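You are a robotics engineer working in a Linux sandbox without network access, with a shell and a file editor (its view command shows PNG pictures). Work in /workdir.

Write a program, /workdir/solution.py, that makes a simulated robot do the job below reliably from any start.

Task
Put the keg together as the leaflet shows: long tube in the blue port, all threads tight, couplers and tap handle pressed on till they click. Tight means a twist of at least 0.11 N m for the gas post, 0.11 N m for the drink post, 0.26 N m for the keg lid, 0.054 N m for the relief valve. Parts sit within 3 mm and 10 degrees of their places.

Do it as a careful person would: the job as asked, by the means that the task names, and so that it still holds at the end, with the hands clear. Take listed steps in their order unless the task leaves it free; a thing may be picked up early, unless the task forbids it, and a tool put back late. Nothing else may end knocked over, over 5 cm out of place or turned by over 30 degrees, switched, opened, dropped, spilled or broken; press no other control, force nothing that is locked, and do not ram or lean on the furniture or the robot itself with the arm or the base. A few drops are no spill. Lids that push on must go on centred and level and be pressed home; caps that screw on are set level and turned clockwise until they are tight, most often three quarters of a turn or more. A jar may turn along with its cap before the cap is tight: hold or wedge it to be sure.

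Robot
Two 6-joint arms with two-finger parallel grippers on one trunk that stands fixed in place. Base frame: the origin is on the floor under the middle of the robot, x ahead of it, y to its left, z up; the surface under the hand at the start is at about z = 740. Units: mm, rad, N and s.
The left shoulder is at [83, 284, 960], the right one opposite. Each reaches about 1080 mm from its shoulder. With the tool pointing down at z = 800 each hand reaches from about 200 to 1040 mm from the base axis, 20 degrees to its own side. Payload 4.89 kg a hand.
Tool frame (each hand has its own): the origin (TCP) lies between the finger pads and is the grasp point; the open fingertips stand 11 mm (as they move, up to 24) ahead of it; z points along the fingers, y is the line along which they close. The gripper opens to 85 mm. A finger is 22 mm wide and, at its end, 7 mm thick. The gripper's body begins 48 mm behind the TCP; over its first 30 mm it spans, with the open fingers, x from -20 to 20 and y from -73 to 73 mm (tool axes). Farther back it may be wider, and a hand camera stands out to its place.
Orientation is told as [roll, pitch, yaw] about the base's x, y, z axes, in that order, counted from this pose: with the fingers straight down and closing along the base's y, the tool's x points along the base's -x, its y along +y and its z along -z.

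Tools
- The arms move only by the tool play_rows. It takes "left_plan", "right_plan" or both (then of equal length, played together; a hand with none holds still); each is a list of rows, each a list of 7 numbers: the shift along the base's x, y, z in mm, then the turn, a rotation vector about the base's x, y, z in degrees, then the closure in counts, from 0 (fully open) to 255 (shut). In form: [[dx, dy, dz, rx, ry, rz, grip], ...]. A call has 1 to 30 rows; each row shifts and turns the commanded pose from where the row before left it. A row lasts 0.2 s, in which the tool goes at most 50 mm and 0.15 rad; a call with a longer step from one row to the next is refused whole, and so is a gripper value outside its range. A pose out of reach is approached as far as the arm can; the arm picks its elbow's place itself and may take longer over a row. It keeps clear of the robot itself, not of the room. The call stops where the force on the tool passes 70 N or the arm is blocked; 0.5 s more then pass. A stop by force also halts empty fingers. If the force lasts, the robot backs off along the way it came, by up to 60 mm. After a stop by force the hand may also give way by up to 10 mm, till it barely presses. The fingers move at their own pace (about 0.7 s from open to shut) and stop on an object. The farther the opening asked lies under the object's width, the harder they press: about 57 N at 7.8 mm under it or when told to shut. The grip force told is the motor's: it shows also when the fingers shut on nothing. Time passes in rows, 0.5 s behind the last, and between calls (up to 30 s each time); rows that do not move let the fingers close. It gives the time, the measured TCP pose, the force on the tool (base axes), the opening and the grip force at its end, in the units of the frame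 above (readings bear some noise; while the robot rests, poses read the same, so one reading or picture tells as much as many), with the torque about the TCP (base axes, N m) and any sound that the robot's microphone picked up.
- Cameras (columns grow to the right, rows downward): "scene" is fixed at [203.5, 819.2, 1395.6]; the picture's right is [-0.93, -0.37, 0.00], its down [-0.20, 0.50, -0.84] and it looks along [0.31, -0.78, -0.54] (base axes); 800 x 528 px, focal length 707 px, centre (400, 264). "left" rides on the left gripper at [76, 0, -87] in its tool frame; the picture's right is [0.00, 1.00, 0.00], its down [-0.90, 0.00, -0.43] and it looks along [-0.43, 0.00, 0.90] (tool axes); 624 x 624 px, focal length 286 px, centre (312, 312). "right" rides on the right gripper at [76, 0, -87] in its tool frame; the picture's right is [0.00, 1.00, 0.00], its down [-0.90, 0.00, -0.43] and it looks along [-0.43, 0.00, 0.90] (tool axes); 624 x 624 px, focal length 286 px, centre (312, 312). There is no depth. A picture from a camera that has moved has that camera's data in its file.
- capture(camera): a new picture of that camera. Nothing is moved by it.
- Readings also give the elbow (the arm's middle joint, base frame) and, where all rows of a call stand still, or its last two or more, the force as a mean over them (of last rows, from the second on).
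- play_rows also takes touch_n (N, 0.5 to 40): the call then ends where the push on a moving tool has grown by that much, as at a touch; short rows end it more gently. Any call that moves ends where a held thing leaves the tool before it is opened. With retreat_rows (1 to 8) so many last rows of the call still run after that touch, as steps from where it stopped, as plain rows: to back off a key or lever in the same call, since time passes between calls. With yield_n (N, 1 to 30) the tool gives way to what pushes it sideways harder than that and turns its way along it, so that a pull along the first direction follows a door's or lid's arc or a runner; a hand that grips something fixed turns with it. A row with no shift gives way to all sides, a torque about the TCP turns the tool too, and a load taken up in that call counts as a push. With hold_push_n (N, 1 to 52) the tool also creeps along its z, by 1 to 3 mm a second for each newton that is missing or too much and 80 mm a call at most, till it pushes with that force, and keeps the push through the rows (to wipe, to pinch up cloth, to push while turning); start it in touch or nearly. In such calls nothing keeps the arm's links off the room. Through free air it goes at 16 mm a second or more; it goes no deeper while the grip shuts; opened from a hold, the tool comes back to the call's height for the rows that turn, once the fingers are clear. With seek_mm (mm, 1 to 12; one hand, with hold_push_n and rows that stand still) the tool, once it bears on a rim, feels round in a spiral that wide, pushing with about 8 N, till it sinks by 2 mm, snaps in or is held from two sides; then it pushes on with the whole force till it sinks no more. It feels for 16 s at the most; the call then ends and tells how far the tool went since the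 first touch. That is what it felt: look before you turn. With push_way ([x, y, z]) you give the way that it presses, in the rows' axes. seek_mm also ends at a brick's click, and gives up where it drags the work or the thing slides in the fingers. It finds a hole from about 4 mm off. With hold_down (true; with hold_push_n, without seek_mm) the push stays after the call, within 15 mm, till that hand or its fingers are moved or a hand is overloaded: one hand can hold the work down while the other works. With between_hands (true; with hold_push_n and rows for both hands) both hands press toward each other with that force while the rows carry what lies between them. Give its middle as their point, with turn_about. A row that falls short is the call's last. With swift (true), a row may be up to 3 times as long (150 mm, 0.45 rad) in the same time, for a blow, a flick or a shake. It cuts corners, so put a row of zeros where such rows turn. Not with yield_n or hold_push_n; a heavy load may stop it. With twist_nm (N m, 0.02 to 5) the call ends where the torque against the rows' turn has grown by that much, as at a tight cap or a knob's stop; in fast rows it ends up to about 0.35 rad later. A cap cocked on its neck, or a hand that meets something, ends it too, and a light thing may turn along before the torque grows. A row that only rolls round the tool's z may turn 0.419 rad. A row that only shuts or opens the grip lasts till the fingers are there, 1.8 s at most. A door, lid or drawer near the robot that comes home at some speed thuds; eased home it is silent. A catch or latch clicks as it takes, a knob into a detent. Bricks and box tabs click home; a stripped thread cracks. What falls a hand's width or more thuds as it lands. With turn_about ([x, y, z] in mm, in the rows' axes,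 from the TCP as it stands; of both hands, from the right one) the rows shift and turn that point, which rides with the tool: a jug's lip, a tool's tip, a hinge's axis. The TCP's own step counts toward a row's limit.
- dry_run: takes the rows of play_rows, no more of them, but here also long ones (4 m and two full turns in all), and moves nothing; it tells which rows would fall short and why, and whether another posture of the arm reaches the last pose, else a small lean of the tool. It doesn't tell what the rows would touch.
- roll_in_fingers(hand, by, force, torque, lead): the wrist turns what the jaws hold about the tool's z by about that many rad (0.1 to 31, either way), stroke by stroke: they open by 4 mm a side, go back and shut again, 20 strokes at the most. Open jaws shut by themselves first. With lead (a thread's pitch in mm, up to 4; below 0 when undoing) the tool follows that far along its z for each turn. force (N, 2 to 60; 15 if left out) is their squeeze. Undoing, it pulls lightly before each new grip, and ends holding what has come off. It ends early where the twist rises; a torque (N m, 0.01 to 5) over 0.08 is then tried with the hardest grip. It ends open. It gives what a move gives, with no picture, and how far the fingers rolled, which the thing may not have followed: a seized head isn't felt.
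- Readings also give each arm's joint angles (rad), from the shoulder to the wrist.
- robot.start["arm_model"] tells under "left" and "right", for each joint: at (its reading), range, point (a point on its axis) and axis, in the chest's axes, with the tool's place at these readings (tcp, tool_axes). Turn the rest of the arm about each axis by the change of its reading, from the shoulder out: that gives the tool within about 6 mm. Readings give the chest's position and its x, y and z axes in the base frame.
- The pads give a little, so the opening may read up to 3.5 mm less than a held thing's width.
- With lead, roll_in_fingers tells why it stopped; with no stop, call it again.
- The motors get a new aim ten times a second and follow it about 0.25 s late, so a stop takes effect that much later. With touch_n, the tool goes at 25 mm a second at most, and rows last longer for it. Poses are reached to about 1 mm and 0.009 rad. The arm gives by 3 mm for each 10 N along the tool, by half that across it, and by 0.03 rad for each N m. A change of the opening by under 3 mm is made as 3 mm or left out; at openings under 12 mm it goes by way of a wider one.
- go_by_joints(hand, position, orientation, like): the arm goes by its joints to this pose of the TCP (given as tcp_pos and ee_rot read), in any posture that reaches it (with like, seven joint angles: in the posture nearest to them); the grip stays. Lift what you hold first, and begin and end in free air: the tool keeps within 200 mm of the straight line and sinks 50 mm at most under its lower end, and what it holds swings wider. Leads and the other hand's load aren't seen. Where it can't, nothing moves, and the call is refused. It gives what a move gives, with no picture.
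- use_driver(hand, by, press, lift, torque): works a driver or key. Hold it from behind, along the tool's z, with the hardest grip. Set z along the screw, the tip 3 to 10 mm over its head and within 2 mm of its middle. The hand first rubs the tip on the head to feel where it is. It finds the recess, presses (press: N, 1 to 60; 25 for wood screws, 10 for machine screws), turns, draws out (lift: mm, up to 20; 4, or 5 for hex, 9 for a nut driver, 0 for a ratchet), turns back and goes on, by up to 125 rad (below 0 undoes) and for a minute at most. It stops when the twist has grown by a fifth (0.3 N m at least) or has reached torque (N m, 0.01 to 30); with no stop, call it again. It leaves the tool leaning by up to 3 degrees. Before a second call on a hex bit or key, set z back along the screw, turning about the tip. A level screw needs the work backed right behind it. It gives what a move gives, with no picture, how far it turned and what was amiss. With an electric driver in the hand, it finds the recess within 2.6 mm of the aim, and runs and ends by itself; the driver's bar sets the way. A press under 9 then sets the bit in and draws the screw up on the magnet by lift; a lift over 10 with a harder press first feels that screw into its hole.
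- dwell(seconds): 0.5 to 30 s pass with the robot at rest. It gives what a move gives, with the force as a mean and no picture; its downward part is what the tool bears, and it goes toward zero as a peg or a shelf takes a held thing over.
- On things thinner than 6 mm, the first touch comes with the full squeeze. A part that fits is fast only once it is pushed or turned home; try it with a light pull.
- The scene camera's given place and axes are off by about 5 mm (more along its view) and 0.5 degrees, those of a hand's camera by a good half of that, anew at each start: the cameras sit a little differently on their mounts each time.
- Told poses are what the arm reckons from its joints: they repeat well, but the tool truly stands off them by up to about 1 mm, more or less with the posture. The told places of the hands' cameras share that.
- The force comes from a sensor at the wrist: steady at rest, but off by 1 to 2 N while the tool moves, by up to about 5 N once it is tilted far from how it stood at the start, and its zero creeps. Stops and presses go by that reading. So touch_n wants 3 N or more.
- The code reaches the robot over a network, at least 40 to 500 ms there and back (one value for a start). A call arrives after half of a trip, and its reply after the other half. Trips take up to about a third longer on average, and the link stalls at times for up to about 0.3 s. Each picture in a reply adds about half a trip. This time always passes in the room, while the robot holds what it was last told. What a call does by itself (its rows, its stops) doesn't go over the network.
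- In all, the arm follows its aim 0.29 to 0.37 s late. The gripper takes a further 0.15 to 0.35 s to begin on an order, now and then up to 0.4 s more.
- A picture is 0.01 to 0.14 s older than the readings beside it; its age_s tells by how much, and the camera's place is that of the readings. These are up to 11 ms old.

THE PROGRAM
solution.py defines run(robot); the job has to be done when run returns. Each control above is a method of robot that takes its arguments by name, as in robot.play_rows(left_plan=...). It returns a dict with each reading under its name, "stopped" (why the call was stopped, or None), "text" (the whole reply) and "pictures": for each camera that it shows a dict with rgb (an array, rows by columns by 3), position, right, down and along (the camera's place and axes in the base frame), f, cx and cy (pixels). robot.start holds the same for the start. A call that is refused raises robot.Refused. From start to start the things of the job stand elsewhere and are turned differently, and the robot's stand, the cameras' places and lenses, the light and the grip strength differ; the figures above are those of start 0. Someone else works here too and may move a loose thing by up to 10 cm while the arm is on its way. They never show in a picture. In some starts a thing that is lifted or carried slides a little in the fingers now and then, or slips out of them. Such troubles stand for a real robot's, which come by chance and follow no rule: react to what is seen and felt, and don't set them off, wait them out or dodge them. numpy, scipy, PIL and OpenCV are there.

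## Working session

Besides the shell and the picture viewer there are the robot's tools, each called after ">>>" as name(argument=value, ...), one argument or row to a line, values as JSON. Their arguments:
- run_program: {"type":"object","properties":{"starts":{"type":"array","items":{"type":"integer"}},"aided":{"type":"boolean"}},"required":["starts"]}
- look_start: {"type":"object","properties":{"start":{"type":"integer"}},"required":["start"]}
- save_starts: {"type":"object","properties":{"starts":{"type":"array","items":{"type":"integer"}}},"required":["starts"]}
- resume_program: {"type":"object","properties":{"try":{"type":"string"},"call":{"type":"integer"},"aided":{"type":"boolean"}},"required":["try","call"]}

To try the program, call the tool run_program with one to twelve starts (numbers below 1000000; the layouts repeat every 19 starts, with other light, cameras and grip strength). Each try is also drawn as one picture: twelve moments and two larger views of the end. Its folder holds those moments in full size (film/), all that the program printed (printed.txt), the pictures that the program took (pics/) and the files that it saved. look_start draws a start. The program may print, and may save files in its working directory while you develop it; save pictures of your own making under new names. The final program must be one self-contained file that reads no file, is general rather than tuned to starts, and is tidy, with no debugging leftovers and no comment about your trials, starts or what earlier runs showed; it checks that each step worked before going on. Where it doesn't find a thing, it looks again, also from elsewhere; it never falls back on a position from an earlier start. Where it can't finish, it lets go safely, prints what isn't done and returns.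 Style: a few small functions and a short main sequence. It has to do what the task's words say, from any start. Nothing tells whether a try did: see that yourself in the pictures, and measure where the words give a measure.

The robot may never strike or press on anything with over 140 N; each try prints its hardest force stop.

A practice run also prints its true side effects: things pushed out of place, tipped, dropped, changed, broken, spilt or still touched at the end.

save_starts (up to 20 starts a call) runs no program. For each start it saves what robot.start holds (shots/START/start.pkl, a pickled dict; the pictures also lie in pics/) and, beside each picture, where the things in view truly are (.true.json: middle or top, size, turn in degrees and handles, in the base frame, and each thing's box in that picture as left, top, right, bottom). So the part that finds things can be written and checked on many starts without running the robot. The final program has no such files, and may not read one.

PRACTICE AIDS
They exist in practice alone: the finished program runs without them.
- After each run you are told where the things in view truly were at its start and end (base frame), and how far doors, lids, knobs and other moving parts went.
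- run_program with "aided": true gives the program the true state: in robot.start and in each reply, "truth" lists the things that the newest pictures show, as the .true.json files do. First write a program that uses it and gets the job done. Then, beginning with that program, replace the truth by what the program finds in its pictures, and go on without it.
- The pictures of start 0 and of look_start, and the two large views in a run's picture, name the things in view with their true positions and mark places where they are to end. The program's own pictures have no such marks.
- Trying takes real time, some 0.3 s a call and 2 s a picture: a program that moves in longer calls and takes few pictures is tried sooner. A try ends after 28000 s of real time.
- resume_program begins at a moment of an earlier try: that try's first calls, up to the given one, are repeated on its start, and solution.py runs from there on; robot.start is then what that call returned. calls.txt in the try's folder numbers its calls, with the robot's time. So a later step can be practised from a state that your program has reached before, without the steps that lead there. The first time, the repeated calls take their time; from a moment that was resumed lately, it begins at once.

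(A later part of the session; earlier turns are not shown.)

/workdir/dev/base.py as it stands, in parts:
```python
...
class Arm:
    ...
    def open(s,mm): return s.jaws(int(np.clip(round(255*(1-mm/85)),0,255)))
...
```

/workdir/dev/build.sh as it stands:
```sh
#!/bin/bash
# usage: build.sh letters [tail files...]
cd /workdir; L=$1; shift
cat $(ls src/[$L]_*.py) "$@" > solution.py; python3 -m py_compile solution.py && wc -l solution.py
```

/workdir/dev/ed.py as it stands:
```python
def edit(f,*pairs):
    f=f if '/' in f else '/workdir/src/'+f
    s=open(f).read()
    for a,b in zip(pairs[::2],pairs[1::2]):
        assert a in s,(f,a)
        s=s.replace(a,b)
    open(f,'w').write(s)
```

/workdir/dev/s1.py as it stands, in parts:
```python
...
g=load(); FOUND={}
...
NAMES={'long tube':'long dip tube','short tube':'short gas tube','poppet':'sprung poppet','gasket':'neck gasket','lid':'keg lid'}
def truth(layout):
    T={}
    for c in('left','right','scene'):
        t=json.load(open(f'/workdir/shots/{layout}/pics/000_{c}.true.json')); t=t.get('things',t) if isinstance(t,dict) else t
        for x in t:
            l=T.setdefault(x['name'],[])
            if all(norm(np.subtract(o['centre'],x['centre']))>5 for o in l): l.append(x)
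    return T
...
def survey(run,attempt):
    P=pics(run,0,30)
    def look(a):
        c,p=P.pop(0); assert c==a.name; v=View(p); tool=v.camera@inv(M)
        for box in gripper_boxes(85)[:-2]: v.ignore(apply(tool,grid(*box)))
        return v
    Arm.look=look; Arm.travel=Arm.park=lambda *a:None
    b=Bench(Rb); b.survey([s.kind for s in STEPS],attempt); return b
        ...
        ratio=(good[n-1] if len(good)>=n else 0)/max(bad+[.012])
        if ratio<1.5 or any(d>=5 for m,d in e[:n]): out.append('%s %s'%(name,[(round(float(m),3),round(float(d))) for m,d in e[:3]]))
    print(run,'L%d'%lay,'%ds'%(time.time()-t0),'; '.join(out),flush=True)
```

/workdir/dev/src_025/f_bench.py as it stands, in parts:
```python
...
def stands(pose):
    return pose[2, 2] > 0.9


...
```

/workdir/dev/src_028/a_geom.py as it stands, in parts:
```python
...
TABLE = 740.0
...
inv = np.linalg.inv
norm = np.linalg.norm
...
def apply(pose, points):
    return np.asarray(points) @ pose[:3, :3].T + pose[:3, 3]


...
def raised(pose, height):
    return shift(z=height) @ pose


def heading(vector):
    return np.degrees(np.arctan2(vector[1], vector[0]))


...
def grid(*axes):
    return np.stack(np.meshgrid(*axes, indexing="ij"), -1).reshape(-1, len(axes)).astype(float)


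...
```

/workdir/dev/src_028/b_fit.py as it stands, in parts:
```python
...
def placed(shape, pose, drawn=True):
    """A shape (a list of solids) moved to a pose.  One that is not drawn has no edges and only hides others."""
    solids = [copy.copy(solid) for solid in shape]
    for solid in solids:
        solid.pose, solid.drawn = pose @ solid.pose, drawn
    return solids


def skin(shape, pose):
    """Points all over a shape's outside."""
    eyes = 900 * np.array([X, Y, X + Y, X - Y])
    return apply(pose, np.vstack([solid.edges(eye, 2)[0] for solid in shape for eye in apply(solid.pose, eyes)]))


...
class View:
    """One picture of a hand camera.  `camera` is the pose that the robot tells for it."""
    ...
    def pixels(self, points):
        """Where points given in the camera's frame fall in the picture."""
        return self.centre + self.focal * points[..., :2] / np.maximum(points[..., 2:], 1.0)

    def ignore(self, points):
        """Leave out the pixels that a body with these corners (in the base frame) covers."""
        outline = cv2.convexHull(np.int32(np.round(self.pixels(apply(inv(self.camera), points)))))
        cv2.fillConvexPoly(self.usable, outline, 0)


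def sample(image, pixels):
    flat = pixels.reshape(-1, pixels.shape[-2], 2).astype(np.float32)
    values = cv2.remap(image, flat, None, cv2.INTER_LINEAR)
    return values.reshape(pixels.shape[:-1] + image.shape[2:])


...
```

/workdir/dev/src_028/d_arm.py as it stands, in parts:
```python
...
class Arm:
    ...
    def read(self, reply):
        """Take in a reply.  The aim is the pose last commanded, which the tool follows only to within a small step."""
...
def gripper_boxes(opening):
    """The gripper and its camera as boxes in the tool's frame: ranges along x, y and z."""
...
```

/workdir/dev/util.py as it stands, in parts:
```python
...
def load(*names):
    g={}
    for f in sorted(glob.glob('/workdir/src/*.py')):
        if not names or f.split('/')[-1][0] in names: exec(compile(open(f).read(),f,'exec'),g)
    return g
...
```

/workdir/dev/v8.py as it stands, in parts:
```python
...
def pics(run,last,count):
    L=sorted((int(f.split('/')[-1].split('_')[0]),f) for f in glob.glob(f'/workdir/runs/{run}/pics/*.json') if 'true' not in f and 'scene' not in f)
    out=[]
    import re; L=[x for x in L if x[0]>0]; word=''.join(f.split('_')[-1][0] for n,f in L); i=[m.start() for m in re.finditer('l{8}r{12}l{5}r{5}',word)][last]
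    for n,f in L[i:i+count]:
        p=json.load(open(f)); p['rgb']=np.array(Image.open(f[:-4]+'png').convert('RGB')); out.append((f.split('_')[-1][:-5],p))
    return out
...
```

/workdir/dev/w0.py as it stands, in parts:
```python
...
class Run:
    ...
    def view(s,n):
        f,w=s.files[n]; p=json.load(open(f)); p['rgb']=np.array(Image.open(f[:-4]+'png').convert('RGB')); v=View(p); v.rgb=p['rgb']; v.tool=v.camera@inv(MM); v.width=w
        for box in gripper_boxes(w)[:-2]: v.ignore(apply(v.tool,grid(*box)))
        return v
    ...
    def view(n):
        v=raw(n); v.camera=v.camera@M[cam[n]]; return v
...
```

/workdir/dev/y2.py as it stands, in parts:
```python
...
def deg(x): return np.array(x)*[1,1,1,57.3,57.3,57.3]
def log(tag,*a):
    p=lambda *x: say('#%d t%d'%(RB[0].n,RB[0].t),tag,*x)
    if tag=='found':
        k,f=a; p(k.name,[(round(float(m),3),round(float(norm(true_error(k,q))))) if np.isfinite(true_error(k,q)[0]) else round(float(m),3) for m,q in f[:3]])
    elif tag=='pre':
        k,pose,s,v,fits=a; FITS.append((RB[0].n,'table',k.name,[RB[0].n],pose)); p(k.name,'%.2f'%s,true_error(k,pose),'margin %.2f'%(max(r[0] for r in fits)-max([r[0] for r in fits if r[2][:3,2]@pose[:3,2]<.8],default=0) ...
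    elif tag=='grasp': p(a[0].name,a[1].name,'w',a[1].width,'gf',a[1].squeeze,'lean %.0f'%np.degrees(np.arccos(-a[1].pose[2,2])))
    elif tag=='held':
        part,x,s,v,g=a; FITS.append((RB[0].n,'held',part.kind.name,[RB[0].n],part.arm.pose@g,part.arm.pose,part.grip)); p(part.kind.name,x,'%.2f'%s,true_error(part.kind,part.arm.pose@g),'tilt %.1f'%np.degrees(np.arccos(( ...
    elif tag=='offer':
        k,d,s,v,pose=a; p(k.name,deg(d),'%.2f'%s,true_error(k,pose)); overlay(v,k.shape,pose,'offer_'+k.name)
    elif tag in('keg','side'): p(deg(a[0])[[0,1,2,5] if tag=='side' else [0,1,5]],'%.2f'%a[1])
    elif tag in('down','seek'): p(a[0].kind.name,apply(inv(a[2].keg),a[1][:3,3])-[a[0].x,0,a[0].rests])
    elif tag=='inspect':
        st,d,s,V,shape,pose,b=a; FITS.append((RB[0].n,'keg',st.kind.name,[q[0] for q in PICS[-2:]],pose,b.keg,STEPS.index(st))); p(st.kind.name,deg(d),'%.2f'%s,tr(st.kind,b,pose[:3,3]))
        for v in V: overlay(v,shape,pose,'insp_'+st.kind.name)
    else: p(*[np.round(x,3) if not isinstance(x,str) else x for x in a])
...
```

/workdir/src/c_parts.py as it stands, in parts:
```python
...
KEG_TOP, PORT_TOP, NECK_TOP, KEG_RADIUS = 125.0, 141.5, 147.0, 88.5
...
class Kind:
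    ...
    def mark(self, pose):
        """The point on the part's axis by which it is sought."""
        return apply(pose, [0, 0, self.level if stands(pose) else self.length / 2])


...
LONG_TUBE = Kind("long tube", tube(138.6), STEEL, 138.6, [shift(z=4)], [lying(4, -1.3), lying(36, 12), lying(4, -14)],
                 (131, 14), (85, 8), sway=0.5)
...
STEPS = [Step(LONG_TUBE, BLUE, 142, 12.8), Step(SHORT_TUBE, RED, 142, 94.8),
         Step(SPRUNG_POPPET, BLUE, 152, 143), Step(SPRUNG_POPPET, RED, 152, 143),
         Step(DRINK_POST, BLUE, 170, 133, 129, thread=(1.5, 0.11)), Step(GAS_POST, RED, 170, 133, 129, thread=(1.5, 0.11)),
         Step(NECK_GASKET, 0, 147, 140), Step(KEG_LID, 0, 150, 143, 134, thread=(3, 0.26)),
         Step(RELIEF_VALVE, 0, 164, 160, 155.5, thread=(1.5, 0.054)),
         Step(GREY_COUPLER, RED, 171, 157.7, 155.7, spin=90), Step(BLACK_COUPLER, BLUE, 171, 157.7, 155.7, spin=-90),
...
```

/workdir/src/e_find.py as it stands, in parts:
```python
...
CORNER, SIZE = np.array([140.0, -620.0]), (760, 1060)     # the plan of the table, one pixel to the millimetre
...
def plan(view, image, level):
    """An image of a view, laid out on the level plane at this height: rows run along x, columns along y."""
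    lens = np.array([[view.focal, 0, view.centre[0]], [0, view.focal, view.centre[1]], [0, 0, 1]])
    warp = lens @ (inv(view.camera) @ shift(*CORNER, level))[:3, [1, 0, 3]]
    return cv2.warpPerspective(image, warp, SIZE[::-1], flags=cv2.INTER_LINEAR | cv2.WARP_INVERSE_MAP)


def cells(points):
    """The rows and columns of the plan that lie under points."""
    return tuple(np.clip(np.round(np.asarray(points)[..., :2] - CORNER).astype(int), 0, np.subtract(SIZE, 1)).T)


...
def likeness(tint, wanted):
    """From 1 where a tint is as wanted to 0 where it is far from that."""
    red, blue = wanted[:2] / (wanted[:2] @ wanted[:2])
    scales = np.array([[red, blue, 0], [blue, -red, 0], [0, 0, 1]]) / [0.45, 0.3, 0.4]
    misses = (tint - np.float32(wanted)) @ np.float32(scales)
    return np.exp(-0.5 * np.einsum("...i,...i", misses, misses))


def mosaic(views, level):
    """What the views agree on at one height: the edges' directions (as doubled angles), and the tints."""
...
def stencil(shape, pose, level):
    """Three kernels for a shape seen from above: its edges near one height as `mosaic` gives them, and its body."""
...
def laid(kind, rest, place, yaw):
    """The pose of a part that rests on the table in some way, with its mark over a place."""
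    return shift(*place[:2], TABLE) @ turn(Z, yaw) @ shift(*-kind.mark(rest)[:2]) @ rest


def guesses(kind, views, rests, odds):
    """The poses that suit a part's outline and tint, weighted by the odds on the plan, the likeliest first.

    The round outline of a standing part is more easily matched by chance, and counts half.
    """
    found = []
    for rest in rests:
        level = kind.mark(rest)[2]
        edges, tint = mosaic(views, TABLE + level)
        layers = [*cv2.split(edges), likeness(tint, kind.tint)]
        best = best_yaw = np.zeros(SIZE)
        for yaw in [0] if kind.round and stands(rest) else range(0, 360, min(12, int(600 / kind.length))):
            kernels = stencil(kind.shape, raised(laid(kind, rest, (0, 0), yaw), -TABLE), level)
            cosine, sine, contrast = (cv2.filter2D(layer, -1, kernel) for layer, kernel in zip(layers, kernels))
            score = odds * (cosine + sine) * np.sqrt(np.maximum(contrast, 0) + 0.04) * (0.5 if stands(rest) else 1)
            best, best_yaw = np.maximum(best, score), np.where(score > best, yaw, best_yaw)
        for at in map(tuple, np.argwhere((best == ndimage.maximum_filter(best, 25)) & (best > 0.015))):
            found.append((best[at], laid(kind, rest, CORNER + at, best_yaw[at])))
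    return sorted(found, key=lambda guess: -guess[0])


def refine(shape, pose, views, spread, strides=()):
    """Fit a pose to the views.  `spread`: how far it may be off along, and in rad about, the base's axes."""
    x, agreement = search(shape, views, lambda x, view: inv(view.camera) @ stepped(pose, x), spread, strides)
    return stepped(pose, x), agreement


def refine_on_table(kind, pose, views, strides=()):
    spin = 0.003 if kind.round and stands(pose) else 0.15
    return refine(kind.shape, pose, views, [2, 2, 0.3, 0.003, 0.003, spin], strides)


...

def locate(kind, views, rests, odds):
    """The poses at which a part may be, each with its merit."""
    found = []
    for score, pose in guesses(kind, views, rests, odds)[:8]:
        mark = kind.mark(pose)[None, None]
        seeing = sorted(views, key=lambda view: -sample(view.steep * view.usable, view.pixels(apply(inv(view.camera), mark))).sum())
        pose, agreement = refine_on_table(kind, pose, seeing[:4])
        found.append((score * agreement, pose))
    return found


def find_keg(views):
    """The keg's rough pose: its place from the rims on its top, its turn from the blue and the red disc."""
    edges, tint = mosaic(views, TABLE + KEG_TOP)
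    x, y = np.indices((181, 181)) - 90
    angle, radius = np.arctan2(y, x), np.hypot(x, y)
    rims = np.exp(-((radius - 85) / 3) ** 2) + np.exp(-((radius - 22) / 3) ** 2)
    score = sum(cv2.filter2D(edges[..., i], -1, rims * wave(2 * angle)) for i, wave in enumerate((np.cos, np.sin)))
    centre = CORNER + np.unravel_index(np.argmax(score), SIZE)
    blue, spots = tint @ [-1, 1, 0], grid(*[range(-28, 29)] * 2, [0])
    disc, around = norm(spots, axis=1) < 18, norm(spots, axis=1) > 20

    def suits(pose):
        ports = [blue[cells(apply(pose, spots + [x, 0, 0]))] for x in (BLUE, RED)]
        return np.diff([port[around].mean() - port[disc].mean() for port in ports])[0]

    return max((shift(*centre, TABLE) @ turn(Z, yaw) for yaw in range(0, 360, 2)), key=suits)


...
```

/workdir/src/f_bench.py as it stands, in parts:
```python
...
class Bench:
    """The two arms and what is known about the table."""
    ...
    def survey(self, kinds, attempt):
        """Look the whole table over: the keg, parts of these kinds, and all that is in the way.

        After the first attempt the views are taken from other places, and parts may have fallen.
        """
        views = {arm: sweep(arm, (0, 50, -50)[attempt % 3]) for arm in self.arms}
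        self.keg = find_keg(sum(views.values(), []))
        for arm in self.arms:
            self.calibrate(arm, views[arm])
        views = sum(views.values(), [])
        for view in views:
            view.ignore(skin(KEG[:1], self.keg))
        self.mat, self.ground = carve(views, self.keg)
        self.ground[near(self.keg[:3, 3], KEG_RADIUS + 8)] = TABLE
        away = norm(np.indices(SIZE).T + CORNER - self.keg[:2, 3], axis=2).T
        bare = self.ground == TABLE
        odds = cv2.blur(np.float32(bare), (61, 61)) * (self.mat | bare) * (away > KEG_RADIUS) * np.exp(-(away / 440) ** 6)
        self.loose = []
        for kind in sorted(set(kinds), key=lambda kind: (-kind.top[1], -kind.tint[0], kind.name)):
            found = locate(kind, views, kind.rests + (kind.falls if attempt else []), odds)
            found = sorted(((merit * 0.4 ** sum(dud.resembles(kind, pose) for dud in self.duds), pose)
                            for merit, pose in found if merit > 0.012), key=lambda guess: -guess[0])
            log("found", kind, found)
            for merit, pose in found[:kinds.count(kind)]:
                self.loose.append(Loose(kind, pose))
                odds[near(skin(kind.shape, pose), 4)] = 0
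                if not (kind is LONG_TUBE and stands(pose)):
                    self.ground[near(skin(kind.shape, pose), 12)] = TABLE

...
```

```bash
cd /workdir; cat > /tmp/e.py <<'E'
from ed import edit
edit('e_find.py','''        best = best_yaw = np.zeros(SIZE)
        for yaw in [0] if kind.round and stands(rest) else range(0, 360, min(12, int(600 / kind.length))):
            kernels = stencil(kind.shape, raised(laid(kind, rest, (0, 0), yaw), -TABLE), level)
            cosine, sine, contrast = (cv2.filter2D(layer, -1, kernel) for layer, kernel in zip(layers, kernels))
            score = odds * (cosine + sine) * np.sqrt(np.maximum(contrast, 0) + 0.04) * (0.5 if stands(rest) else 1)
            best, best_yaw = np.maximum(best, score), np.where(score > best, yaw, best_yaw)
        for at in map(tuple, np.argwhere((best == ndimage.maximum_filter(best, 25)) & (best > 0.015))):
            found.append((best[at], laid(kind, rest, CORNER + at, best_yaw[at])))
''','''        yaws = [0] if kind.round and stands(rest) else range(0, 360, min(12, int(600 / kind.length)))
        for sector in (0, 1):
            best = best_yaw = np.zeros(SIZE)
            for yaw in (yaw for yaw in yaws if yaw // 90 % 2 == sector):
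                kernels = stencil(kind.shape, raised(laid(kind, rest, (0, 0), yaw), -TABLE), level)
                cosine, sine, contrast = (cv2.filter2D(layer, -1, kernel) for layer, kernel in zip(layers, kernels))
                score = odds * (cosine + sine) * np.sqrt(np.maximum(contrast, 0) + 0.04) * (0.5 if stands(rest) else 1)
                best, best_yaw = np.maximum(best, score), np.where(score > best, yaw, best_yaw)
            for at in map(tuple, np.argwhere((best == ndimage.maximum_filter(best, 25)) & (best > 0.015))):
                found.append((best[at], laid(kind, rest, CORNER + at, best_yaw[at])))
''','guesses(kind, views, rests, odds)[:8]','guesses(kind, views, rests, odds)[:12]')
edit('f_bench.py','''        bare = self.ground == TABLE
        odds = cv2.blur(np.float32(bare), (61, 61)) * (self.mat | bare) * (away > KEG_RADIUS) * np.exp(-(away / 440) ** 6)
''','''        odds = cv2.blur(np.float32(self.ground == TABLE), (61, 61)) * (away > KEG_RADIUS) * np.exp(-(away / 440) ** 6)
        beyond = ndimage.distance_transform_edt(~self.mat)
''','''(kind.falls if attempt else []), odds)''','''(kind.falls if attempt else []), odds * (beyond < 14 - kind.length / 10))''')
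E
dev/py /tmp/e.py; sed -i 's/if d<5\]/if d<8]/; s/d>=5 for/d>=8 for/' dev/s1.py; (timeout 500 dev/py s1.py 0 029_start24 026_start5 & timeout 500 dev/py s1.py 1 029_start24 026_start5; wait)
```

```text
029_start24 L5 52s tap coupler [(0.121, 6), (0.085, 30), (0.054, 6)]
026_start5 L5 48s tap coupler [(0.126, 6), (0.088, 28), (0.068, 6)]
029_start24 L5 103s tap coupler [(0.121, 6), (0.085, 30), (0.054, 6)]
026_start5 L5 108s tap coupler [(0.126, 6), (0.088, 28), (0.068, 6)]
```

```bash
cd /workdir; cat > /tmp/e.py <<'E'
from ed import edit
edit('f_bench.py','''            for merit, pose in found[:kinds.count(kind)]:
''','''            apart = (pose for _, pose in found if odds[cells(kind.mark(pose))] > 0)
            for pose in itertools.islice(apart, kinds.count(kind)):
''')
E
dev/py /tmp/e.py; (timeout 570 dev/py s1.py 1 024_start39 024_start40 024_start41 024_start42 024_start47 & timeout 570 dev/py s1.py 1 024_start50 024_start51 024_start52 024_start53 024_start54; wait)
```

```text
024_start39 ERR IndexError('list index out of range')
024_start40 L2 100s tap coupler [(0.131, 6), (0.094, 34), (0.024, 10)]; long tube [(0.046, 291), (0.042, 274), (0.04, 70)]
024_start50 L12 103s gas coupler [(0.098, 4), (0.078, 13), (0.025, 16)]; tap coupler [(0.113, 8), (0.088, 26), (0.029, 8)]; long tube [(0.074, 1), (0.052, 167), (0.051, 324)]
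024_start41 ERR IndexError('list index out of range')
024_start42 L4 102s tap coupler [(0.11, 10), (0.078, 30), (0.021, 336)]; long tube [(0.076, 1), (0.072, 190), (0.064, 197)]
024_start51 L13 103s gas coupler [(0.125, 3), (0.088, 14), (0.073, 3)]; tap coupler [(0.133, 4), (0.102, 4), (0.095, 32)]; long tube [(0.081, 272), (0.077, 281), (0.05, 185)]
024_start47 L9 105s gas coupler [(0.09, 3), (0.08, 3), (0.071, 13)]; tap coupler [(0.119, 6), (0.082, 31), (0.081, 6)]; long tube [(0.05, 332), (0.043, 295), (0.043, 247)]
024_start52 L14 106s tap coupler [(0.076, 12), (0.053, 27), (0.016, 530)]; long tube [(0.064, 182), (0.05, 163), (0.05, 156)]
024_start53 L15 111s tap coupler [(0.142, 9), (0.105, 25), (0.028, 8)]; long tube [(0.044, 299), (0.041, 304), (0.04, 299)]
024_start54 L16 97s long tube [(0.064, 1), (0.05, 342), (0.049, 342)]
```

```bash
cd /workdir; grep -h "found long" runs/02[5-9]*/log.txt | head -40; cat > dev/s2.py <<'E'
from s1 import *
import s1
def loc(kind,views,rests,odds):
    if kind is not LONG_TUBE: return _loc(kind,views,kind.rests,odds)
    found=[]
    for score,pose in guesses(kind,views,rests,odds)[:12]:
        mark = kind.mark(pose)[None, None]
        seeing = sorted(views, key=lambda view: -sample(view.steep * view.usable, view.pixels(apply(inv(view.camera), mark))).sum())
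        pose, agreement = refine_on_table(kind, pose, seeing[:4])
        print('  %.3f %.2f'%(score,agreement),kind.mark(pose).round(),round(heading(pose[:3,2])),'%.2f'%pose[2,2])
    return found
_loc=g['locate']; g['locate']=loc
for run in sys.argv[1:]:
    print(run); b=survey(run,1)
    Image.fromarray(np.uint8(np.dstack([np.clip(b.ground-740,0,255)]*2+[b.mat*120])))  .save('/tmp/g_%s.png'%run)
E
(timeout 570 dev/py s2.py 024_start40 024_start51 > /tmp/a.txt & timeout 570 dev/py s2.py 024_start52 024_start53 > /tmp/b.txt; wait); cat /tmp/a.txt /tmp/b.txt
```

```text
#101 t158 found long tube [(0.14, 1), (0.058, 385), (0.017, 191)]
#352 t532 found long tube [(0.047, 374), (0.039, 312), (0.037, 356)]
#462 t730 found long tube [(0.058, 370), (0.023, 352), (0.02, 99)]
#567 t922 found long tube [(0.079, 364), (0.023, 111), (0.015, 123)]
#684 t1127 found long tube [(0.046, 374), (0.042, 313), (0.034, 356)]
#792 t1323 found long tube [(0.052, 369), (0.021, 98), (0.018, 124)]
#909 t1527 found long tube [(0.069, 365), (0.022, 110), (0.016, 122)]
#106 t167 found long tube [(0.13, 1), (0.038, 197), (0.016, 187)]
#122 t210 found long tube [(0.135, 1), (0.017, 160), (0.016, 81)]
#114 t161 found long tube [(0.095, 1), (0.05, 237), (0.03, 439)]
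#368 t517 found long tube [(0.056, 262), (0.026, 829), (0.026, 171)]
#487 t711 found long tube [(0.049, 259), (0.027, 812), (0.026, 512)]
#599 t900 found long tube [(0.033, 256), (0.02, 946), (0.019, 203)]
#726 t1105 found long tube [(0.061, 263), (0.026, 829), (0.025, 170)]
#847 t1306 found long tube [(0.046, 259), (0.027, 511), (0.025, 812)]
#959 t1494 found long tube [(0.03, 256), (0.022, 199), (0.018, 107)]
#106 t167 found long tube [(0.146, 1), (0.053, 384), (0.016, 153)]
#235 t391 found long tube [(0.12, 1), (0.091, 378), (0.021, 176)]
#112 t169 found long tube [(0.136, 2), (0.04, 154), (0.019, 381)]
#105 t157 found long tube [(0.129, 1), (0.018, 677), (0.014, 253)]
#133 t185 found long tube [(0.103, 1), (0.042, 236), (0.027, 439)]
#105 t161 found long tube [(0.076, 1), (0.036, 317), (0.015, 280)]
#255 t410 found long tube [(0.119, 2), (0.025, 143), (0.023, 237)]
#374 t610 found long tube [(0.118, 2), (0.045, 164), (0.025, 77)]
#491 t806 found long tube [(0.109, 1), (0.037, 153), (0.018, 114)]
#597 t990 found long tube [(0.109, 2), (0.028, 143), (0.025, 237)]
#711 t1180 found long tube [(0.114, 2), (0.041, 164), (0.025, 237)]
#814 t1362 found long tube [(0.135, 2), (0.044, 152), (0.017, 114)]
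#911 t1537 found long tube [(0.113, 2), (0.025, 237), (0.022, 182)]
#1046 t1750 found long tube [(0.118, 1), (0.042, 164), (0.027, 77)]
#1149 t1934 found long tube [(0.139, 2), (0.035, 154), (0.016, 195)]
#1264 t2130 found long tube [(0.118, 3), (0.026, 236), (0.022, 183)]
#1377 t2323 found long tube [(0.11, 1), (0.027, 78), (0.024, 237)]
#1480 t2505 found long tube [(0.131, 2), (0.024, 113), (0.023, 152)]
#1581 t2685 found long tube [(0.112, 2), (0.025, 237), (0.021, 183)]
#1691 t2878 found long tube [(0.126, 3), (0.043, 164), (0.025, 237)]
#1803 t3068 found long tube [(0.119, 2), (0.027, 152), (0.021, 114)]
#1912 t3254 found long tube [(0.11, 2), (0.024, 237), (0.021, 183)]
#2024 t3444 found long tube [(0.122, 2), (0.041, 164), (0.027, 78)]
#2139 t3637 found long tube [(0.126, 2), (0.042, 153), (0.019, 237)]
024_start40
  0.211 0.10 [ 608. -111.  883.] -102 1.00
  0.208 0.22 [ 672. -177.  761.] -108 0.24
  0.192 0.20 [410.  91. 761.] 176 0.24
  0.186 0.22 [ 679. -150.  761.] 79 0.24
  0.183 0.20 [414.  91. 761.] 176 0.24
  0.183 0.18 [293. -94. 762.] 81 -0.21
  0.174 0.23 [472.  87. 761.] -4 0.24
  0.174 0.19 [712. -18. 761.] -101 0.24
  0.170 0.22 [445.  89. 761.] -3 0.24
  0.167 0.22 [472.  87. 761.] -4 0.24
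  0.166 0.13 [291.  25. 762.] -82 -0.21
  0.163 0.18 [406.  49. 761.] 174 0.24
024_start51
  0.254 0.32 [400. 334. 761.] -178 0.24
  0.251 0.31 [391. 333. 762.] 178 -0.21
  0.197 0.24 [496. 334. 761.] -178 0.24
  0.194 0.26 [513. 334. 761.] -178 0.24
  0.190 0.21 [400. 334. 761.] 178 0.24
  0.171 0.15 [341.  67. 761.] -96 0.24
  0.166 0.06 [394. -23. 761.] 155 0.24
  0.165 0.14 [343.  51. 761.] 95 0.24
  0.162 0.26 [560. 334. 761.] -2 0.24
  0.162 0.31 [391. 333. 762.] 178 -0.21
  0.157 0.20 [491. 333. 761.] -4 0.24
  0.156 0.15 [598. 173. 761.] -178 0.24
024_start52
  0.233 0.28 [664.  76. 761.] 87 0.24
  0.204 0.24 [552. 287. 761.] -180 0.24
  0.203 0.24 [531. 288. 761.] -180 0.24
  0.201 0.23 [644. -94. 761.] -100 0.24
  0.190 0.25 [302. 288. 761.] -179 0.24
  0.187 0.27 [440. 288. 761.] 0 0.24
  0.186 0.23 [465. 288. 761.] 0 0.24
  0.184 0.27 [425. 288. 761.] 0 0.24
  0.183 0.23 [356. 288. 761.] -180 0.24
  0.181 0.23 [676. 190. 761.] 87 0.24
  0.181 0.23 [340. 288. 761.] -179 0.24
  0.181 0.27 [295. 288. 762.] 180 -0.21
024_start53
  0.154 0.29 [407. 287. 761.] -180 0.24
  0.151 0.21 [566. 174. 761.] -169 0.24
  0.144 0.29 [401. 287. 762.] 180 -0.21
  0.141 0.22 [ 492. -317.  761.] 179 0.24
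  0.141 0.13 [ 699. -132.  761.] 176 0.24
  0.140 0.28 [406. 287. 761.] -180 0.24
  0.140 0.16 [426. 123. 883.] 44 1.00
  0.138 0.25 [444. 287. 761.] 0 0.24
  0.138 0.23 [501. 287. 761.] -180 0.24
  0.138 0.25 [424. 287. 761.] 0 0.24
  0.138 0.21 [531. 169. 761.] 4 0.24
  0.137 0.24 [522. 287. 761.] -180 0.24
```

```bash
cd /workdir; for r in runs/02[5-9]*; do echo $r $(grep -m1 "found long" $r/log.txt); done; dev/py - <<'E'
import sys; sys.argv=['x']
from s1 import truth
for l in range(19): print(l,[t['centre'] for t in truth(l).get('long dip tube',[])],truth(l)['small keg'][0]['centre'])
E
grep -h "found" runs/027*/log.txt runs/028_start1[2-5]/log.txt | grep -v "long tube" | awk '{k=$4$5} {print}' | grep -E "short tube|poppet" | cut -c1-110 | head -60
```

```text
runs/025_start39 #101 t158 found long tube [(0.14, 1), (0.058, 385), (0.017, 191)]
runs/025_start40 #106 t167 found long tube [(0.13, 1), (0.038, 197), (0.016, 187)]
runs/025_start41 #122 t210 found long tube [(0.135, 1), (0.017, 160), (0.016, 81)]
runs/025_start55 #114 t161 found long tube [(0.095, 1), (0.05, 237), (0.03, 439)]
runs/026_start39 #106 t167 found long tube [(0.146, 1), (0.053, 384), (0.016, 153)]
runs/026_start4 #112 t169 found long tube [(0.136, 2), (0.04, 154), (0.019, 381)]
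runs/026_start5 #105 t157 found long tube [(0.129, 1), (0.018, 677), (0.014, 253)]
runs/026_start55 #133 t185 found long tube [(0.103, 1), (0.042, 236), (0.027, 439)]
runs/027_start10 #105 t161 found long tube [(0.076, 1), (0.036, 317), (0.015, 280)]
runs/027_start11 #105 t171 found long tube [(0.054, 2), (0.023, 241), (0.012, 426)]
runs/027_start9 #116 t176 found long tube [(0.067, 1), (0.015, 126)]
runs/028_start12 #102 t169 found long tube [(0.054, 2), (0.012, 212)]
runs/028_start13 #115 t166 found long tube [(0.065, 2), (0.014, 163), (0.013, 338)]
runs/028_start14 #117 t174 found long tube [(0.078, 1), (0.022, 305), (0.015, 113)]
runs/028_start15 #113 t177 found long tube [(0.051, 1), (0.018, 256)]
runs/029_start24 #109 t176 found long tube [(0.071, 1)]
runs/029_start66 #112 t171 found long tube [(0.072, 1), (0.012, 126)]
runs/029_start67 #111 t199 found long tube [(0.061, 1), (0.043, 317), (0.026, 283)]
runs/029_start68 #103 t163 found long tube [(0.06, 1), (0.018, 243), (0.013, 314)]
0 [[533.0, 144.0, 813.0]] [465.0, -10.0, 813.0]
1 [[513.0, 162.0, 813.0]] [364.0, -51.0, 813.0]
2 [[515.0, 63.0, 813.0]] [506.0, -83.0, 813.0]
3 [[566.0, 113.0, 813.0]] [504.0, -28.0, 813.0]
4 [[533.0, 200.0, 813.0]] [493.0, 67.0, 813.0]
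5 [[544.0, 82.0, 813.0]] [528.0, -95.0, 813.0]
6 [[618.0, 34.0, 813.0]] [536.0, -117.0, 813.0]
7 [[566.0, 212.0, 813.0]] [504.0, 20.0, 813.0]
8 [[481.0, 130.0, 813.0]] [417.0, -15.0, 813.0]
9 [[514.0, 134.0, 813.0]] [455.0, -45.0, 813.0]
10 [[607.0, 116.0, 813.0]] [487.0, -36.0, 813.0]
11 [[473.0, 277.0, 813.0]] [443.0, 78.0, 813.0]
12 [[523.0, 150.0, 813.0]] [477.0, 23.0, 813.0]
13 [[632.0, 200.0, 813.0]] [433.0, 59.0, 813.0]
14 [[505.0, 147.0, 813.0]] [441.0, -11.0, 813.0]
15 [[675.0, 167.0, 813.0]] [568.0, 8.0, 813.0]
16 [[449.0, 109.0, 813.0]] [405.0, -45.0, 813.0]
17 [[506.0, 286.0, 813.0]] [365.0, 77.0, 813.0]
18 [[473.0, 200.0, 813.0]] [396.0, 71.0, 813.0]
#105 t161 found short tube [(0.205, 2), (0.016, 342)]
#105 t161 found poppet [(0.095, 1), (0.094, 1)]
#255 t410 found short tube [(0.19, 1), (0.028, 341), (0.026, 157)]
#255 t410 found poppet [(0.112, 1), (0.091, 2), (0.018, 466)]
#374 t610 found short tube [(0.172, 2), (0.033, 311), (0.03, 497)]
#374 t610 found poppet [(0.093, 1), (0.092, 2), (0.032, 477)]
#491 t806 found short tube [(0.203, 1), (0.026, 497), (0.022, 126)]
#491 t806 found poppet [(0.101, 2), (0.099, 1), (0.019, 467)]
#597 t990 found short tube [(0.191, 1), (0.028, 342), (0.025, 157)]
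#597 t990 found poppet [(0.101, 1), (0.096, 2), (0.017, 465)]
#711 t1180 found short tube [(0.173, 1), (0.031, 312), (0.024, 127)]
#711 t1180 found poppet [(0.102, 2), (0.093, 2), (0.029, 479)]
#814 t1362 found short tube [(0.21, 1), (0.026, 497), (0.023, 311)]
#814 t1362 found poppet [(0.106, 1), (0.085, 2), (0.02, 468)]
#911 t1537 found short tube [(0.181, 1), (0.027, 342), (0.025, 157)]
#911 t1537 found poppet [(0.104, 2), (0.104, 1), (0.019, 465)]
#1046 t1750 found short tube [(0.17, 1), (0.032, 311), (0.029, 497)]
#1046 t1750 found poppet [(0.1, 2), (0.093, 1), (0.034, 477)]
#1149 t1934 found short tube [(0.199, 1), (0.027, 497), (0.022, 126)]
#1149 t1934 found poppet [(0.104, 2), (0.097, 2), (0.018, 466)]
#1264 t2130 found short tube [(0.179, 1), (0.029, 341), (0.026, 157)]
#1264 t2130 found poppet [(0.1, 2), (0.093, 1), (0.02, 466)]
#1377 t2323 found short tube [(0.143, 1), (0.03, 311), (0.027, 333)]
#1377 t2323 found poppet [(0.099, 2), (0.092, 1), (0.033, 479)]
#1480 t2505 found short tube [(0.172, 1), (0.027, 497), (0.021, 158)]
#1480 t2505 found poppet [(0.105, 2), (0.089, 2), (0.023, 468)]
#1581 t2685 found short tube [(0.176, 1), (0.028, 342), (0.026, 157)]
#1581 t2685 found poppet [(0.103, 2), (0.09, 1), (0.017, 331)]
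#1691 t2878 found short tube [(0.181, 1), (0.033, 311), (0.025, 333)]
#1691 t2878 found poppet [(0.103, 2), (0.097, 1), (0.035, 477)]
#1803 t3068 found short tube [(0.189, 1), (0.026, 497), (0.022, 167)]
#1803 t3068 found poppet [(0.099, 2), (0.088, 1), (0.023, 466)]
#1912 t3254 found short tube [(0.184, 1), (0.026, 342), (0.025, 498)]
#1912 t3254 found poppet [(0.102, 1), (0.097, 2), (0.019, 335)]
#2024 t3444 found short tube [(0.18, 1), (0.034, 311), (0.027, 343)]
#2024 t3444 found poppet [(0.095, 2), (0.091, 2), (0.029, 478)]
#2139 t3637 found short tube [(0.209, 1), (0.021, 125), (0.019, 167)]
#2139 t3637 found poppet [(0.098, 1), (0.096, 2), (0.02, 466)]
#2258 t3833 found short tube [(0.181, 1), (0.026, 157), (0.025, 342)]
#2258 t3833 found poppet [(0.103, 1), (0.097, 1), (0.018, 335)]
#2362 t4013 found short tube [(0.172, 1), (0.032, 311), (0.027, 340)]
#2362 t4013 found poppet [(0.102, 2), (0.099, 1), (0.035, 477)]
#2499 t4224 found short tube [(0.207, 1), (0.023, 497), (0.023, 126)]
#2499 t4224 found poppet [(0.102, 1), (0.095, 1), (0.016, 468)]
#105 t171 found short tube [(0.159, 2)]
#105 t171 found poppet [(0.088, 2), (0.086, 1)]
#245 t423 found short tube [(0.136, 2), (0.036, 281), (0.025, 105)]
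#245 t423 found poppet [(0.075, 1), (0.073, 2), (0.026, 144)]
#358 t629 found short tube [(0.151, 1), (0.024, 141), (0.02, 164)]
#358 t629 found poppet [(0.094, 1), (0.074, 1), (0.024, 149)]
#454 t814 found short tube [(0.147, 1), (0.025, 105), (0.022, 287)]
#454 t814 found poppet [(0.08, 2), (0.079, 1), (0.023, 57)]
#543 t993 found short tube [(0.141, 2), (0.035, 281), (0.031, 105)]
#543 t993 found poppet [(0.076, 2), (0.069, 1), (0.03, 144)]
#642 t1183 found short tube [(0.16, 1), (0.026, 141), (0.023, 106)]
#642 t1183 found poppet [(0.094, 1), (0.065, 2), (0.023, 12)]
#744 t1375 found short tube [(0.158, 2), (0.028, 105), (0.022, 287)]
#744 t1375 found poppet [(0.091, 1), (0.064, 2), (0.024, 57)]
#844 t1567 found short tube [(0.144, 2), (0.026, 105), (0.023, 278)]
#844 t1567 found poppet [(0.079, 1), (0.073, 1), (0.03, 144)]
```

```bash
cd /workdir; cat > /tmp/e.py <<'E'
from ed import edit
s=open('/workdir/src/e_find.py').read()
a=s.index('def guesses('); b=s.index('def refine(')
s=s[:a]+'''def guesses(kind, views, rest, odds):
    """The poses that suit the outline and tint of a part which rests in some way, weighted by the odds on the plan."""
    found, level = [], kind.mark(rest)[2]
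    edges, tint = mosaic(views, TABLE + level)
    layers = [*cv2.split(edges), likeness(tint, kind.tint)]
    yaws = [0] if kind.round and stands(rest) else range(0, 360, min(12, int(600 / kind.length)))
    for crosswise in (0, 1):
        best = best_yaw = np.zeros(SIZE)
        for yaw in (yaw for yaw in yaws if yaw // 90 % 2 == crosswise):
            kernels = stencil(kind.shape, raised(laid(kind, rest, (0, 0), yaw), -TABLE), level)
            cosine, sine, contrast = (cv2.filter2D(layer, -1, kernel) for layer, kernel in zip(layers, kernels))
            score = odds * (cosine + sine) * np.sqrt(np.maximum(contrast, 0) + 0.04)
            best, best_yaw = np.maximum(best, score), np.where(score > best, yaw, best_yaw)
        for at in map(tuple, np.argwhere((best == ndimage.maximum_filter(best, 25)) & (best > 0.02))):
            found.append((best[at], laid(kind, rest, CORNER + at, best_yaw[at])))
    return sorted(found, key=lambda guess: -guess[0])[:8]


'''+s[b:]
a=s.index('def locate('); b=s.index('def find_keg(')
s=s[:a]+'''def locate(kind, views, rest, odds):
    """The poses at which a part that rests in some way may be, each with its merit."""
    for score, pose in guesses(kind, views, rest, odds):
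        mark = kind.mark(pose)[None, None]
        seeing = sorted(views, key=lambda view: -sample(view.steep * view.usable, view.pixels(apply(inv(view.camera), mark))).sum())
        pose, agreement = refine_on_table(kind, pose, seeing[:4])
        log("cand", kind, score, agreement, pose)
        yield score * (agreement - 0.15), pose


'''+s[b:]
open('/workdir/src/e_find.py','w').write(s)
edit('f_bench.py','''            found = locate(kind, views, kind.rests + (kind.falls if attempt else []), odds * (beyond < 14 - kind.length / 10))
''','''            found = [guess for rest in kind.rests + (kind.falls if attempt else [])
                     for guess in locate(kind, views, rest, odds * (beyond < 14 - kind.length / 10))]
''','merit > 0.012','merit > 0.006')
E
dev/py /tmp/e.py; cat > dev/s3.py <<'E'
# dump candidates: s3.py run:survey:first ...
from s1 import *
import s1
C=[]
g['log']=lambda *a:C.append((a[1].name,*a[2:])) if a[0]=='cand' else None
for arg in sys.argv[1:]:
    run,k,first=(arg+':0:0').split(':')[:3]; k=int(k); first=int(first); C.clear()
    try: P=pics(run,k,30)
    except Exception as e: print(arg,e); continue
    def look(a):
        c,p=P.pop(0); assert c==a.name; v=View(p); tool=v.camera@inv(M)
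        for box in gripper_boxes(85)[:-2]: v.ignore(apply(tool,grid(*box)))
        return v
    Arm.look=look; Arm.travel=Arm.park=lambda *a:None
    b=Bench(Rb)
    for s in STEPS[:first]: b.built+=placed(s.kind.shape,s.pose(s.home))
    t0=time.time(); b.survey([s.kind for s in STEPS[first:]],1)
    pickle.dump(list(C),open(f'/tmp/cand_{run}_{k}.pkl','wb')); print(arg,round(time.time()-t0),flush=True)
E
sed -i 's/^def log(tag,\*a):/def log(tag,*a):\n    if tag=="cand": return/' dev/y2.py
grep -n -E "found|trouble" runs/027_start11/log.txt runs/027_start9/log.txt runs/028_start1[2-5]/log.txt | grep -E "trouble" | cut -c1-150 | head -70
nohup sh -c "dev/py s3.py 025_start39 025_start40 025_start41 026_start4 026_start5 024_start50 024_start51 024_start52" > /tmp/a.txt 2>&1 &
nohup sh -c "dev/py s3.py 024_start53 024_start54 025_start55 029_start66 029_start67 029_start68 025_start39:1:0 025_start55:1:0 027_start10:1:0" > /tmp/b.txt 2>&1 &
```

```text
runs/027_start11/log.txt:26:#138 t252 trouble dropped
runs/027_start11/log.txt:40:#245 t423 trouble there is no room for a hand at the long tube
runs/027_start11/log.txt:54:#363 t665 trouble there is no room for a hand at the long tube
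runs/027_start11/log.txt:68:#454 t814 trouble there is no room for a hand at the long tube
runs/027_start11/log.txt:82:#543 t993 trouble there is no room for a hand at the long tube
runs/027_start11/log.txt:96:#642 t1183 trouble there is no room for a hand at the long tube
runs/027_start11/log.txt:110:#744 t1375 trouble there is no room for a hand at the long tube
runs/027_start11/log.txt:124:#844 t1567 trouble there is no room for a hand at the long tube
runs/027_start11/log.txt:138:#946 t1760 trouble there is no room for a hand at the long tube
runs/027_start11/log.txt:152:#1044 t1949 trouble there is no room for a hand at the long tube
runs/027_start11/log.txt:166:#1138 t2134 trouble there is no room for a hand at the long tube
runs/027_start11/log.txt:180:#1240 t2328 trouble there is no room for a hand at the long tube
runs/027_start11/log.txt:194:#1354 t2532 trouble there is no room for a hand at the long tube
runs/027_start11/log.txt:208:#1455 t2725 trouble there is no room for a hand at the long tube
runs/027_start11/log.txt:222:#1558 t2921 trouble there is no room for a hand at the long tube
runs/027_start11/log.txt:236:#1661 t3115 trouble there is no room for a hand at the long tube
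runs/027_start11/log.txt:250:#1753 t3297 trouble there is no room for a hand at the long tube
runs/027_start11/log.txt:264:#1857 t3495 trouble there is no room for a hand at the long tube
runs/027_start11/log.txt:278:#1949 t3678 trouble there is no room for a hand at the long tube
runs/027_start11/log.txt:292:#2045 t3864 trouble there is no room for a hand at the long tube
runs/027_start11/log.txt:306:#2136 t4045 trouble there is no room for a hand at the long tube
runs/027_start11/log.txt:320:#2237 t4236 trouble there is no room for a hand at the long tube
runs/027_start9/log.txt:26:#152 t257 trouble dropped
runs/027_start9/log.txt:64:#343 t568 trouble dropped
runs/027_start9/log.txt:103:#546 t899 trouble dropped
runs/027_start9/log.txt:144:#712 t1188 trouble the fingers missed the poppet
runs/027_start9/log.txt:182:#893 t1494 trouble dropped
runs/027_start9/log.txt:240:#1128 t1879 trouble dropped
runs/027_start9/log.txt:286:#1340 t2308 trouble dropped
runs/027_start9/log.txt:296:#1450 t2482 trouble there is no room for a hand at the gas post
runs/027_start9/log.txt:306:#1564 t2715 trouble there is no room for a hand at the gas post
runs/027_start9/log.txt:316:#1664 t2875 trouble there is no room for a hand at the gas post
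runs/027_start9/log.txt:326:#1776 t3075 trouble there is no room for a hand at the gas post
runs/027_start9/log.txt:336:#1871 t3258 trouble there is no room for a hand at the gas post
runs/027_start9/log.txt:346:#1982 t3457 trouble there is no room for a hand at the gas post
runs/027_start9/log.txt:356:#2099 t3689 trouble there is no room for a hand at the gas post
runs/027_start9/log.txt:366:#2200 t3847 trouble there is no room for a hand at the gas post
runs/027_start9/log.txt:376:#2299 t4038 trouble there is no room for a hand at the gas post
runs/027_start9/log.txt:386:#2400 t4228 trouble there is no room for a hand at the gas post
runs/028_start12/log.txt:69:#272 t459 trouble dropped
runs/028_start12/log.txt:115:#477 t808 trouble dropped
runs/028_start12/log.txt:165:#712 t1294 trouble dropped
runs/028_start12/log.txt:200:#856 t1563 trouble the gas post is not where it was seen
runs/028_start12/log.txt:304:#974 t1792 trouble the other hand cannot take the gas post
runs/028_start12/log.txt:521:#1199 t2261 trouble the gasket is not where it was seen
runs/028_start12/log.txt:668:#1361 t2555 trouble dropped
runs/028_start12/log.txt:1005:#1710 t3253 trouble the relief valve is not where it was seen
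runs/028_start12/log.txt:1103:#1830 t3487 trouble the relief valve is not where it was seen
runs/028_start12/log.txt:1207:#1952 t3720 trouble the relief valve is not where it was seen
runs/028_start13/log.txt:70:#277 t424 trouble dropped
runs/028_start13/log.txt:128:#510 t798 trouble dropped
runs/028_start13/log.txt:179:#735 t1250 trouble dropped
runs/028_start13/log.txt:193:#856 t1457 trouble the gas post is not where it was seen
runs/028_start13/log.txt:205:#983 t1670 trouble the gas post does not sit in its place
runs/028_start13/log.txt:217:#1093 t1869 trouble the gas post does not sit in its place
runs/028_start13/log.txt:229:#1207 t2077 trouble the gas post does not sit in its place
runs/028_start13/log.txt:241:#1335 t2296 trouble the gas post does not sit in its place
runs/028_start13/log.txt:253:#1462 t2513 trouble the gas post does not sit in its place
runs/028_start13/log.txt:265:#1578 t2721 trouble the gas post does not sit in its place
runs/028_start14/log.txt:70:#288 t452 trouble dropped
runs/028_start14/log.txt:86:#399 t656 trouble the poppet is not where it was seen
runs/028_start14/log.txt:98:#501 t818 trouble there is no room for a hand at the poppet
runs/028_start14/log.txt:114:#607 t1041 trouble the poppet is not where it was seen
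runs/028_start14/log.txt:126:#709 t1205 trouble there is no room for a hand at the poppet
runs/028_start14/log.txt:138:#809 t1389 trouble there is no room for a hand at the poppet
runs/028_start14/log.txt:150:#913 t1577 trouble there is no room for a hand at the poppet
runs/028_start14/log.txt:162:#1016 t1769 trouble there is no room for a hand at the poppet
runs/028_start14/log.txt:174:#1123 t1963 trouble there is no room for a hand at the poppet
runs/028_start14/log.txt:186:#1236 t2165 trouble there is no room for a hand at the poppet
runs/028_start15/log.txt:22:#129 t229 trouble the left arm was stopped: stopped in row 3 (left hand): the held thing left the tool; the commanded pose
```

```bash
sleep 570; cat /tmp/a.txt /tmp/b.txt
```

```text
025_start39 107
025_start40 112
025_start41 109
026_start4 116
026_start5 122
024_start53 107
024_start54 111
025_start55 110
029_start66 118
029_start67 122
```

```bash
sleep 480; cat /tmp/a.txt /tmp/b.txt
```

```text
025_start39 107
025_start40 112
025_start41 109
026_start4 116
026_start5 122
024_start50 115
024_start51 117
024_start52 108
024_start53 107
024_start54 111
025_start55 110
029_start66 118
029_start67 122
029_start68 115
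025_start39:1:0 117
025_start55:1:0 107
027_start10:1:0 119
```

```bash
cd /workdir; cat > dev/s4.py <<'E'
from s1 import *
K={s.kind.name:s.kind for s in STEPS}
rows={}
for f in sorted(glob.glob('/tmp/cand_*_0.pkl')):
    lay=int(f.split('start')[1].split('_')[0])%19; T=truth(lay); C=pickle.load(open(f,'rb'))
    for name,k in K.items():
        l=T[NAMES.get(name,name)]; good=[];bad=[]
        for n,s,a,p in C:
            if n!=name: continue
            q=skin(k.shape,p); c=(q.min(0)+q.max(0))/2; d=min(norm(np.subtract(t['centre'],c)) for t in l)
            ok=d<(13 if k.spouted else 5) and stands(p)==stands(k.rests[0])
            (good if ok else bad).append((s*(a-.15),s,a,d,stands(p)))
        good.sort(reverse=True); bad.sort(reverse=True)
        if k.spouted: bad=[b for b in bad if b[3]>40 or b[4]]
        G=good[name=='poppet'] if len(good)>(name=='poppet') else (0,)*5
        rows.setdefault(name,[]).append((lay,G,bad[0] if bad else (1e-3,)*5))
for name,r in rows.items():
    r.sort(key=lambda x:x[1][0]/max(x[2][0],1e-3))
    print(name,' | '.join('L%d %.3f(%.2f,%.2f) v %.3f(%.2f,%.2f,d%d,%s)'%(l,*G[:3],*B[:4],'LS'[bool(B[4])]) for l,G,B in r[:3]))
for f in sorted(glob.glob('/tmp/cand_*_1.pkl')):
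    C=pickle.load(open(f,'rb')); print(f)
    for m,s,a,p in sorted([(s*(a-.15),s,a,p) for n,s,a,p in C if n=='long tube'],key=lambda x:-x[0])[:4]: print('  %.3f %.2f %.2f'%(m,s,a),K['long tube'].mark(p).round(),'%.2f'%p[2,2])
E
dev/py s4.py
```

```text
Traceback (most recent call last):
  File "/workdir/dev/s4.py", line 7, in <module>
    l=T[NAMES.get(name,name)]; good=[];bad=[]
      ~^^^^^^^^^^^^^^^^^^^^^^
KeyError: 'sprung poppet'
```

```bash
cd /workdir; sed -i "s/l=T\[NAMES.get(name,name)\]; good=\[\];bad=\[\]/l=T.get(NAMES.get(name,name),[]); good=[];bad=[]\n        if len(l)<1+(name=='poppet'): continue/" dev/s4.py; dev/py s4.py
```

```text
long tube L17 0.061(0.23,0.41) v 0.031(0.21,0.30,d279,L) | L13 0.100(0.29,0.50) v 0.043(0.25,0.32,d271,L) | L11 0.083(0.24,0.49) v 0.034(0.19,0.33,d244,L)
short tube L3 0.192(0.42,0.61) v 0.023(0.11,0.36,d286,L) | L15 0.233(0.59,0.55) v 0.023(0.10,0.37,d355,L) | L5 0.202(0.57,0.51) v 0.017(0.10,0.31,d445,L)
poppet L11 0.068(0.25,0.42) v 0.021(0.22,0.25,d418,S) | L16 0.067(0.42,0.31) v 0.017(0.12,0.29,d196,S) | L3 0.076(0.37,0.36) v 0.019(0.11,0.32,d405,L)
drink post L10 0.032(0.14,0.38) v 0.013(0.18,0.22,d17,S) | L3 0.021(0.09,0.37) v 0.008(0.08,0.25,d14,S) | L16 0.039(0.14,0.44) v 0.010(0.14,0.22,d14,S)
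gas post L10 0.020(0.14,0.29) v 0.012(0.16,0.23,d14,S) | L5 0.035(0.13,0.42) v 0.014(0.05,0.46,d231,L) | L4 0.038(0.14,0.42) v 0.015(0.17,0.24,d15,S)
gasket L13 0.163(0.45,0.51) v 0.003(0.04,0.24,d326,S) | L11 0.137(0.46,0.45) v 0.002(0.04,0.21,d376,S) | L14 0.162(0.51,0.47) v 0.002(0.06,0.18,d383,S)
lid L9 0.115(0.32,0.51) v 0.003(0.05,0.21,d437,S) | L15 0.250(0.58,0.58) v 0.004(0.05,0.24,d180,S) | L13 0.157(0.62,0.40) v 0.002(0.05,0.19,d218,S)
relief valve L14 0.000(0.00,0.00) v 0.049(0.28,0.32,d5,L) | L13 0.079(0.35,0.38) v 0.065(0.30,0.36,d5,L) | L9 0.118(0.35,0.48) v 0.045(0.33,0.29,d5,L)
gas coupler L17 0.055(0.25,0.37) v 0.034(0.12,0.44,d200,L) | L15 0.066(0.24,0.42) v 0.040(0.10,0.56,d228,L) | L9 0.057(0.20,0.43) v 0.034(0.09,0.51,d261,L)
tap coupler L14 0.042(0.23,0.34) v 0.011(0.14,0.23,d26,S) | L16 0.060(0.29,0.36) v 0.014(0.20,0.22,d23,S) | L15 0.101(0.27,0.52) v 0.021(0.17,0.27,d23,S)
tap handle L13 0.105(0.38,0.43) v 0.012(0.10,0.27,d307,L) | L11 0.106(0.38,0.42) v 0.012(0.11,0.26,d236,S) | L15 0.132(0.38,0.50) v 0.014(0.12,0.26,d16,S)
/tmp/cand_025_start39_1.pkl
  0.067 0.51 0.28 [535.  82. 761.] 0.24
  0.056 0.38 0.30 [537.  77. 762.] -0.21
  0.048 0.26 0.34 [537.  78. 746.] 0.02
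  0.043 0.33 0.28 [538.  81. 761.] 0.24
/tmp/cand_025_start55_1.pkl
  0.075 0.33 0.37 [514. 357. 746.] 0.02
  0.065 0.42 0.30 [510. 351. 761.] 0.24
  0.042 0.32 0.28 [503. 357. 762.] -0.21
  0.027 0.30 0.24 [517. 344. 762.] -0.21
/tmp/cand_027_start10_1.pkl
  0.089 0.45 0.35 [389.  -5. 761.] 0.24
  0.077 0.29 0.42 [390.  -5. 745.] 0.02
  0.070 0.25 0.43 [391.  -5. 746.] 0.02
  0.055 0.31 0.33 [389. -14. 762.] -0.21
```

```bash
cd /workdir; cp -r src dev/src_030; dev/build.sh a-g dev/y_common.py dev/y2.py; python3 -c "import ast;ast.parse(open('solution.py').read())"
```

```text
1383 solution.py
```

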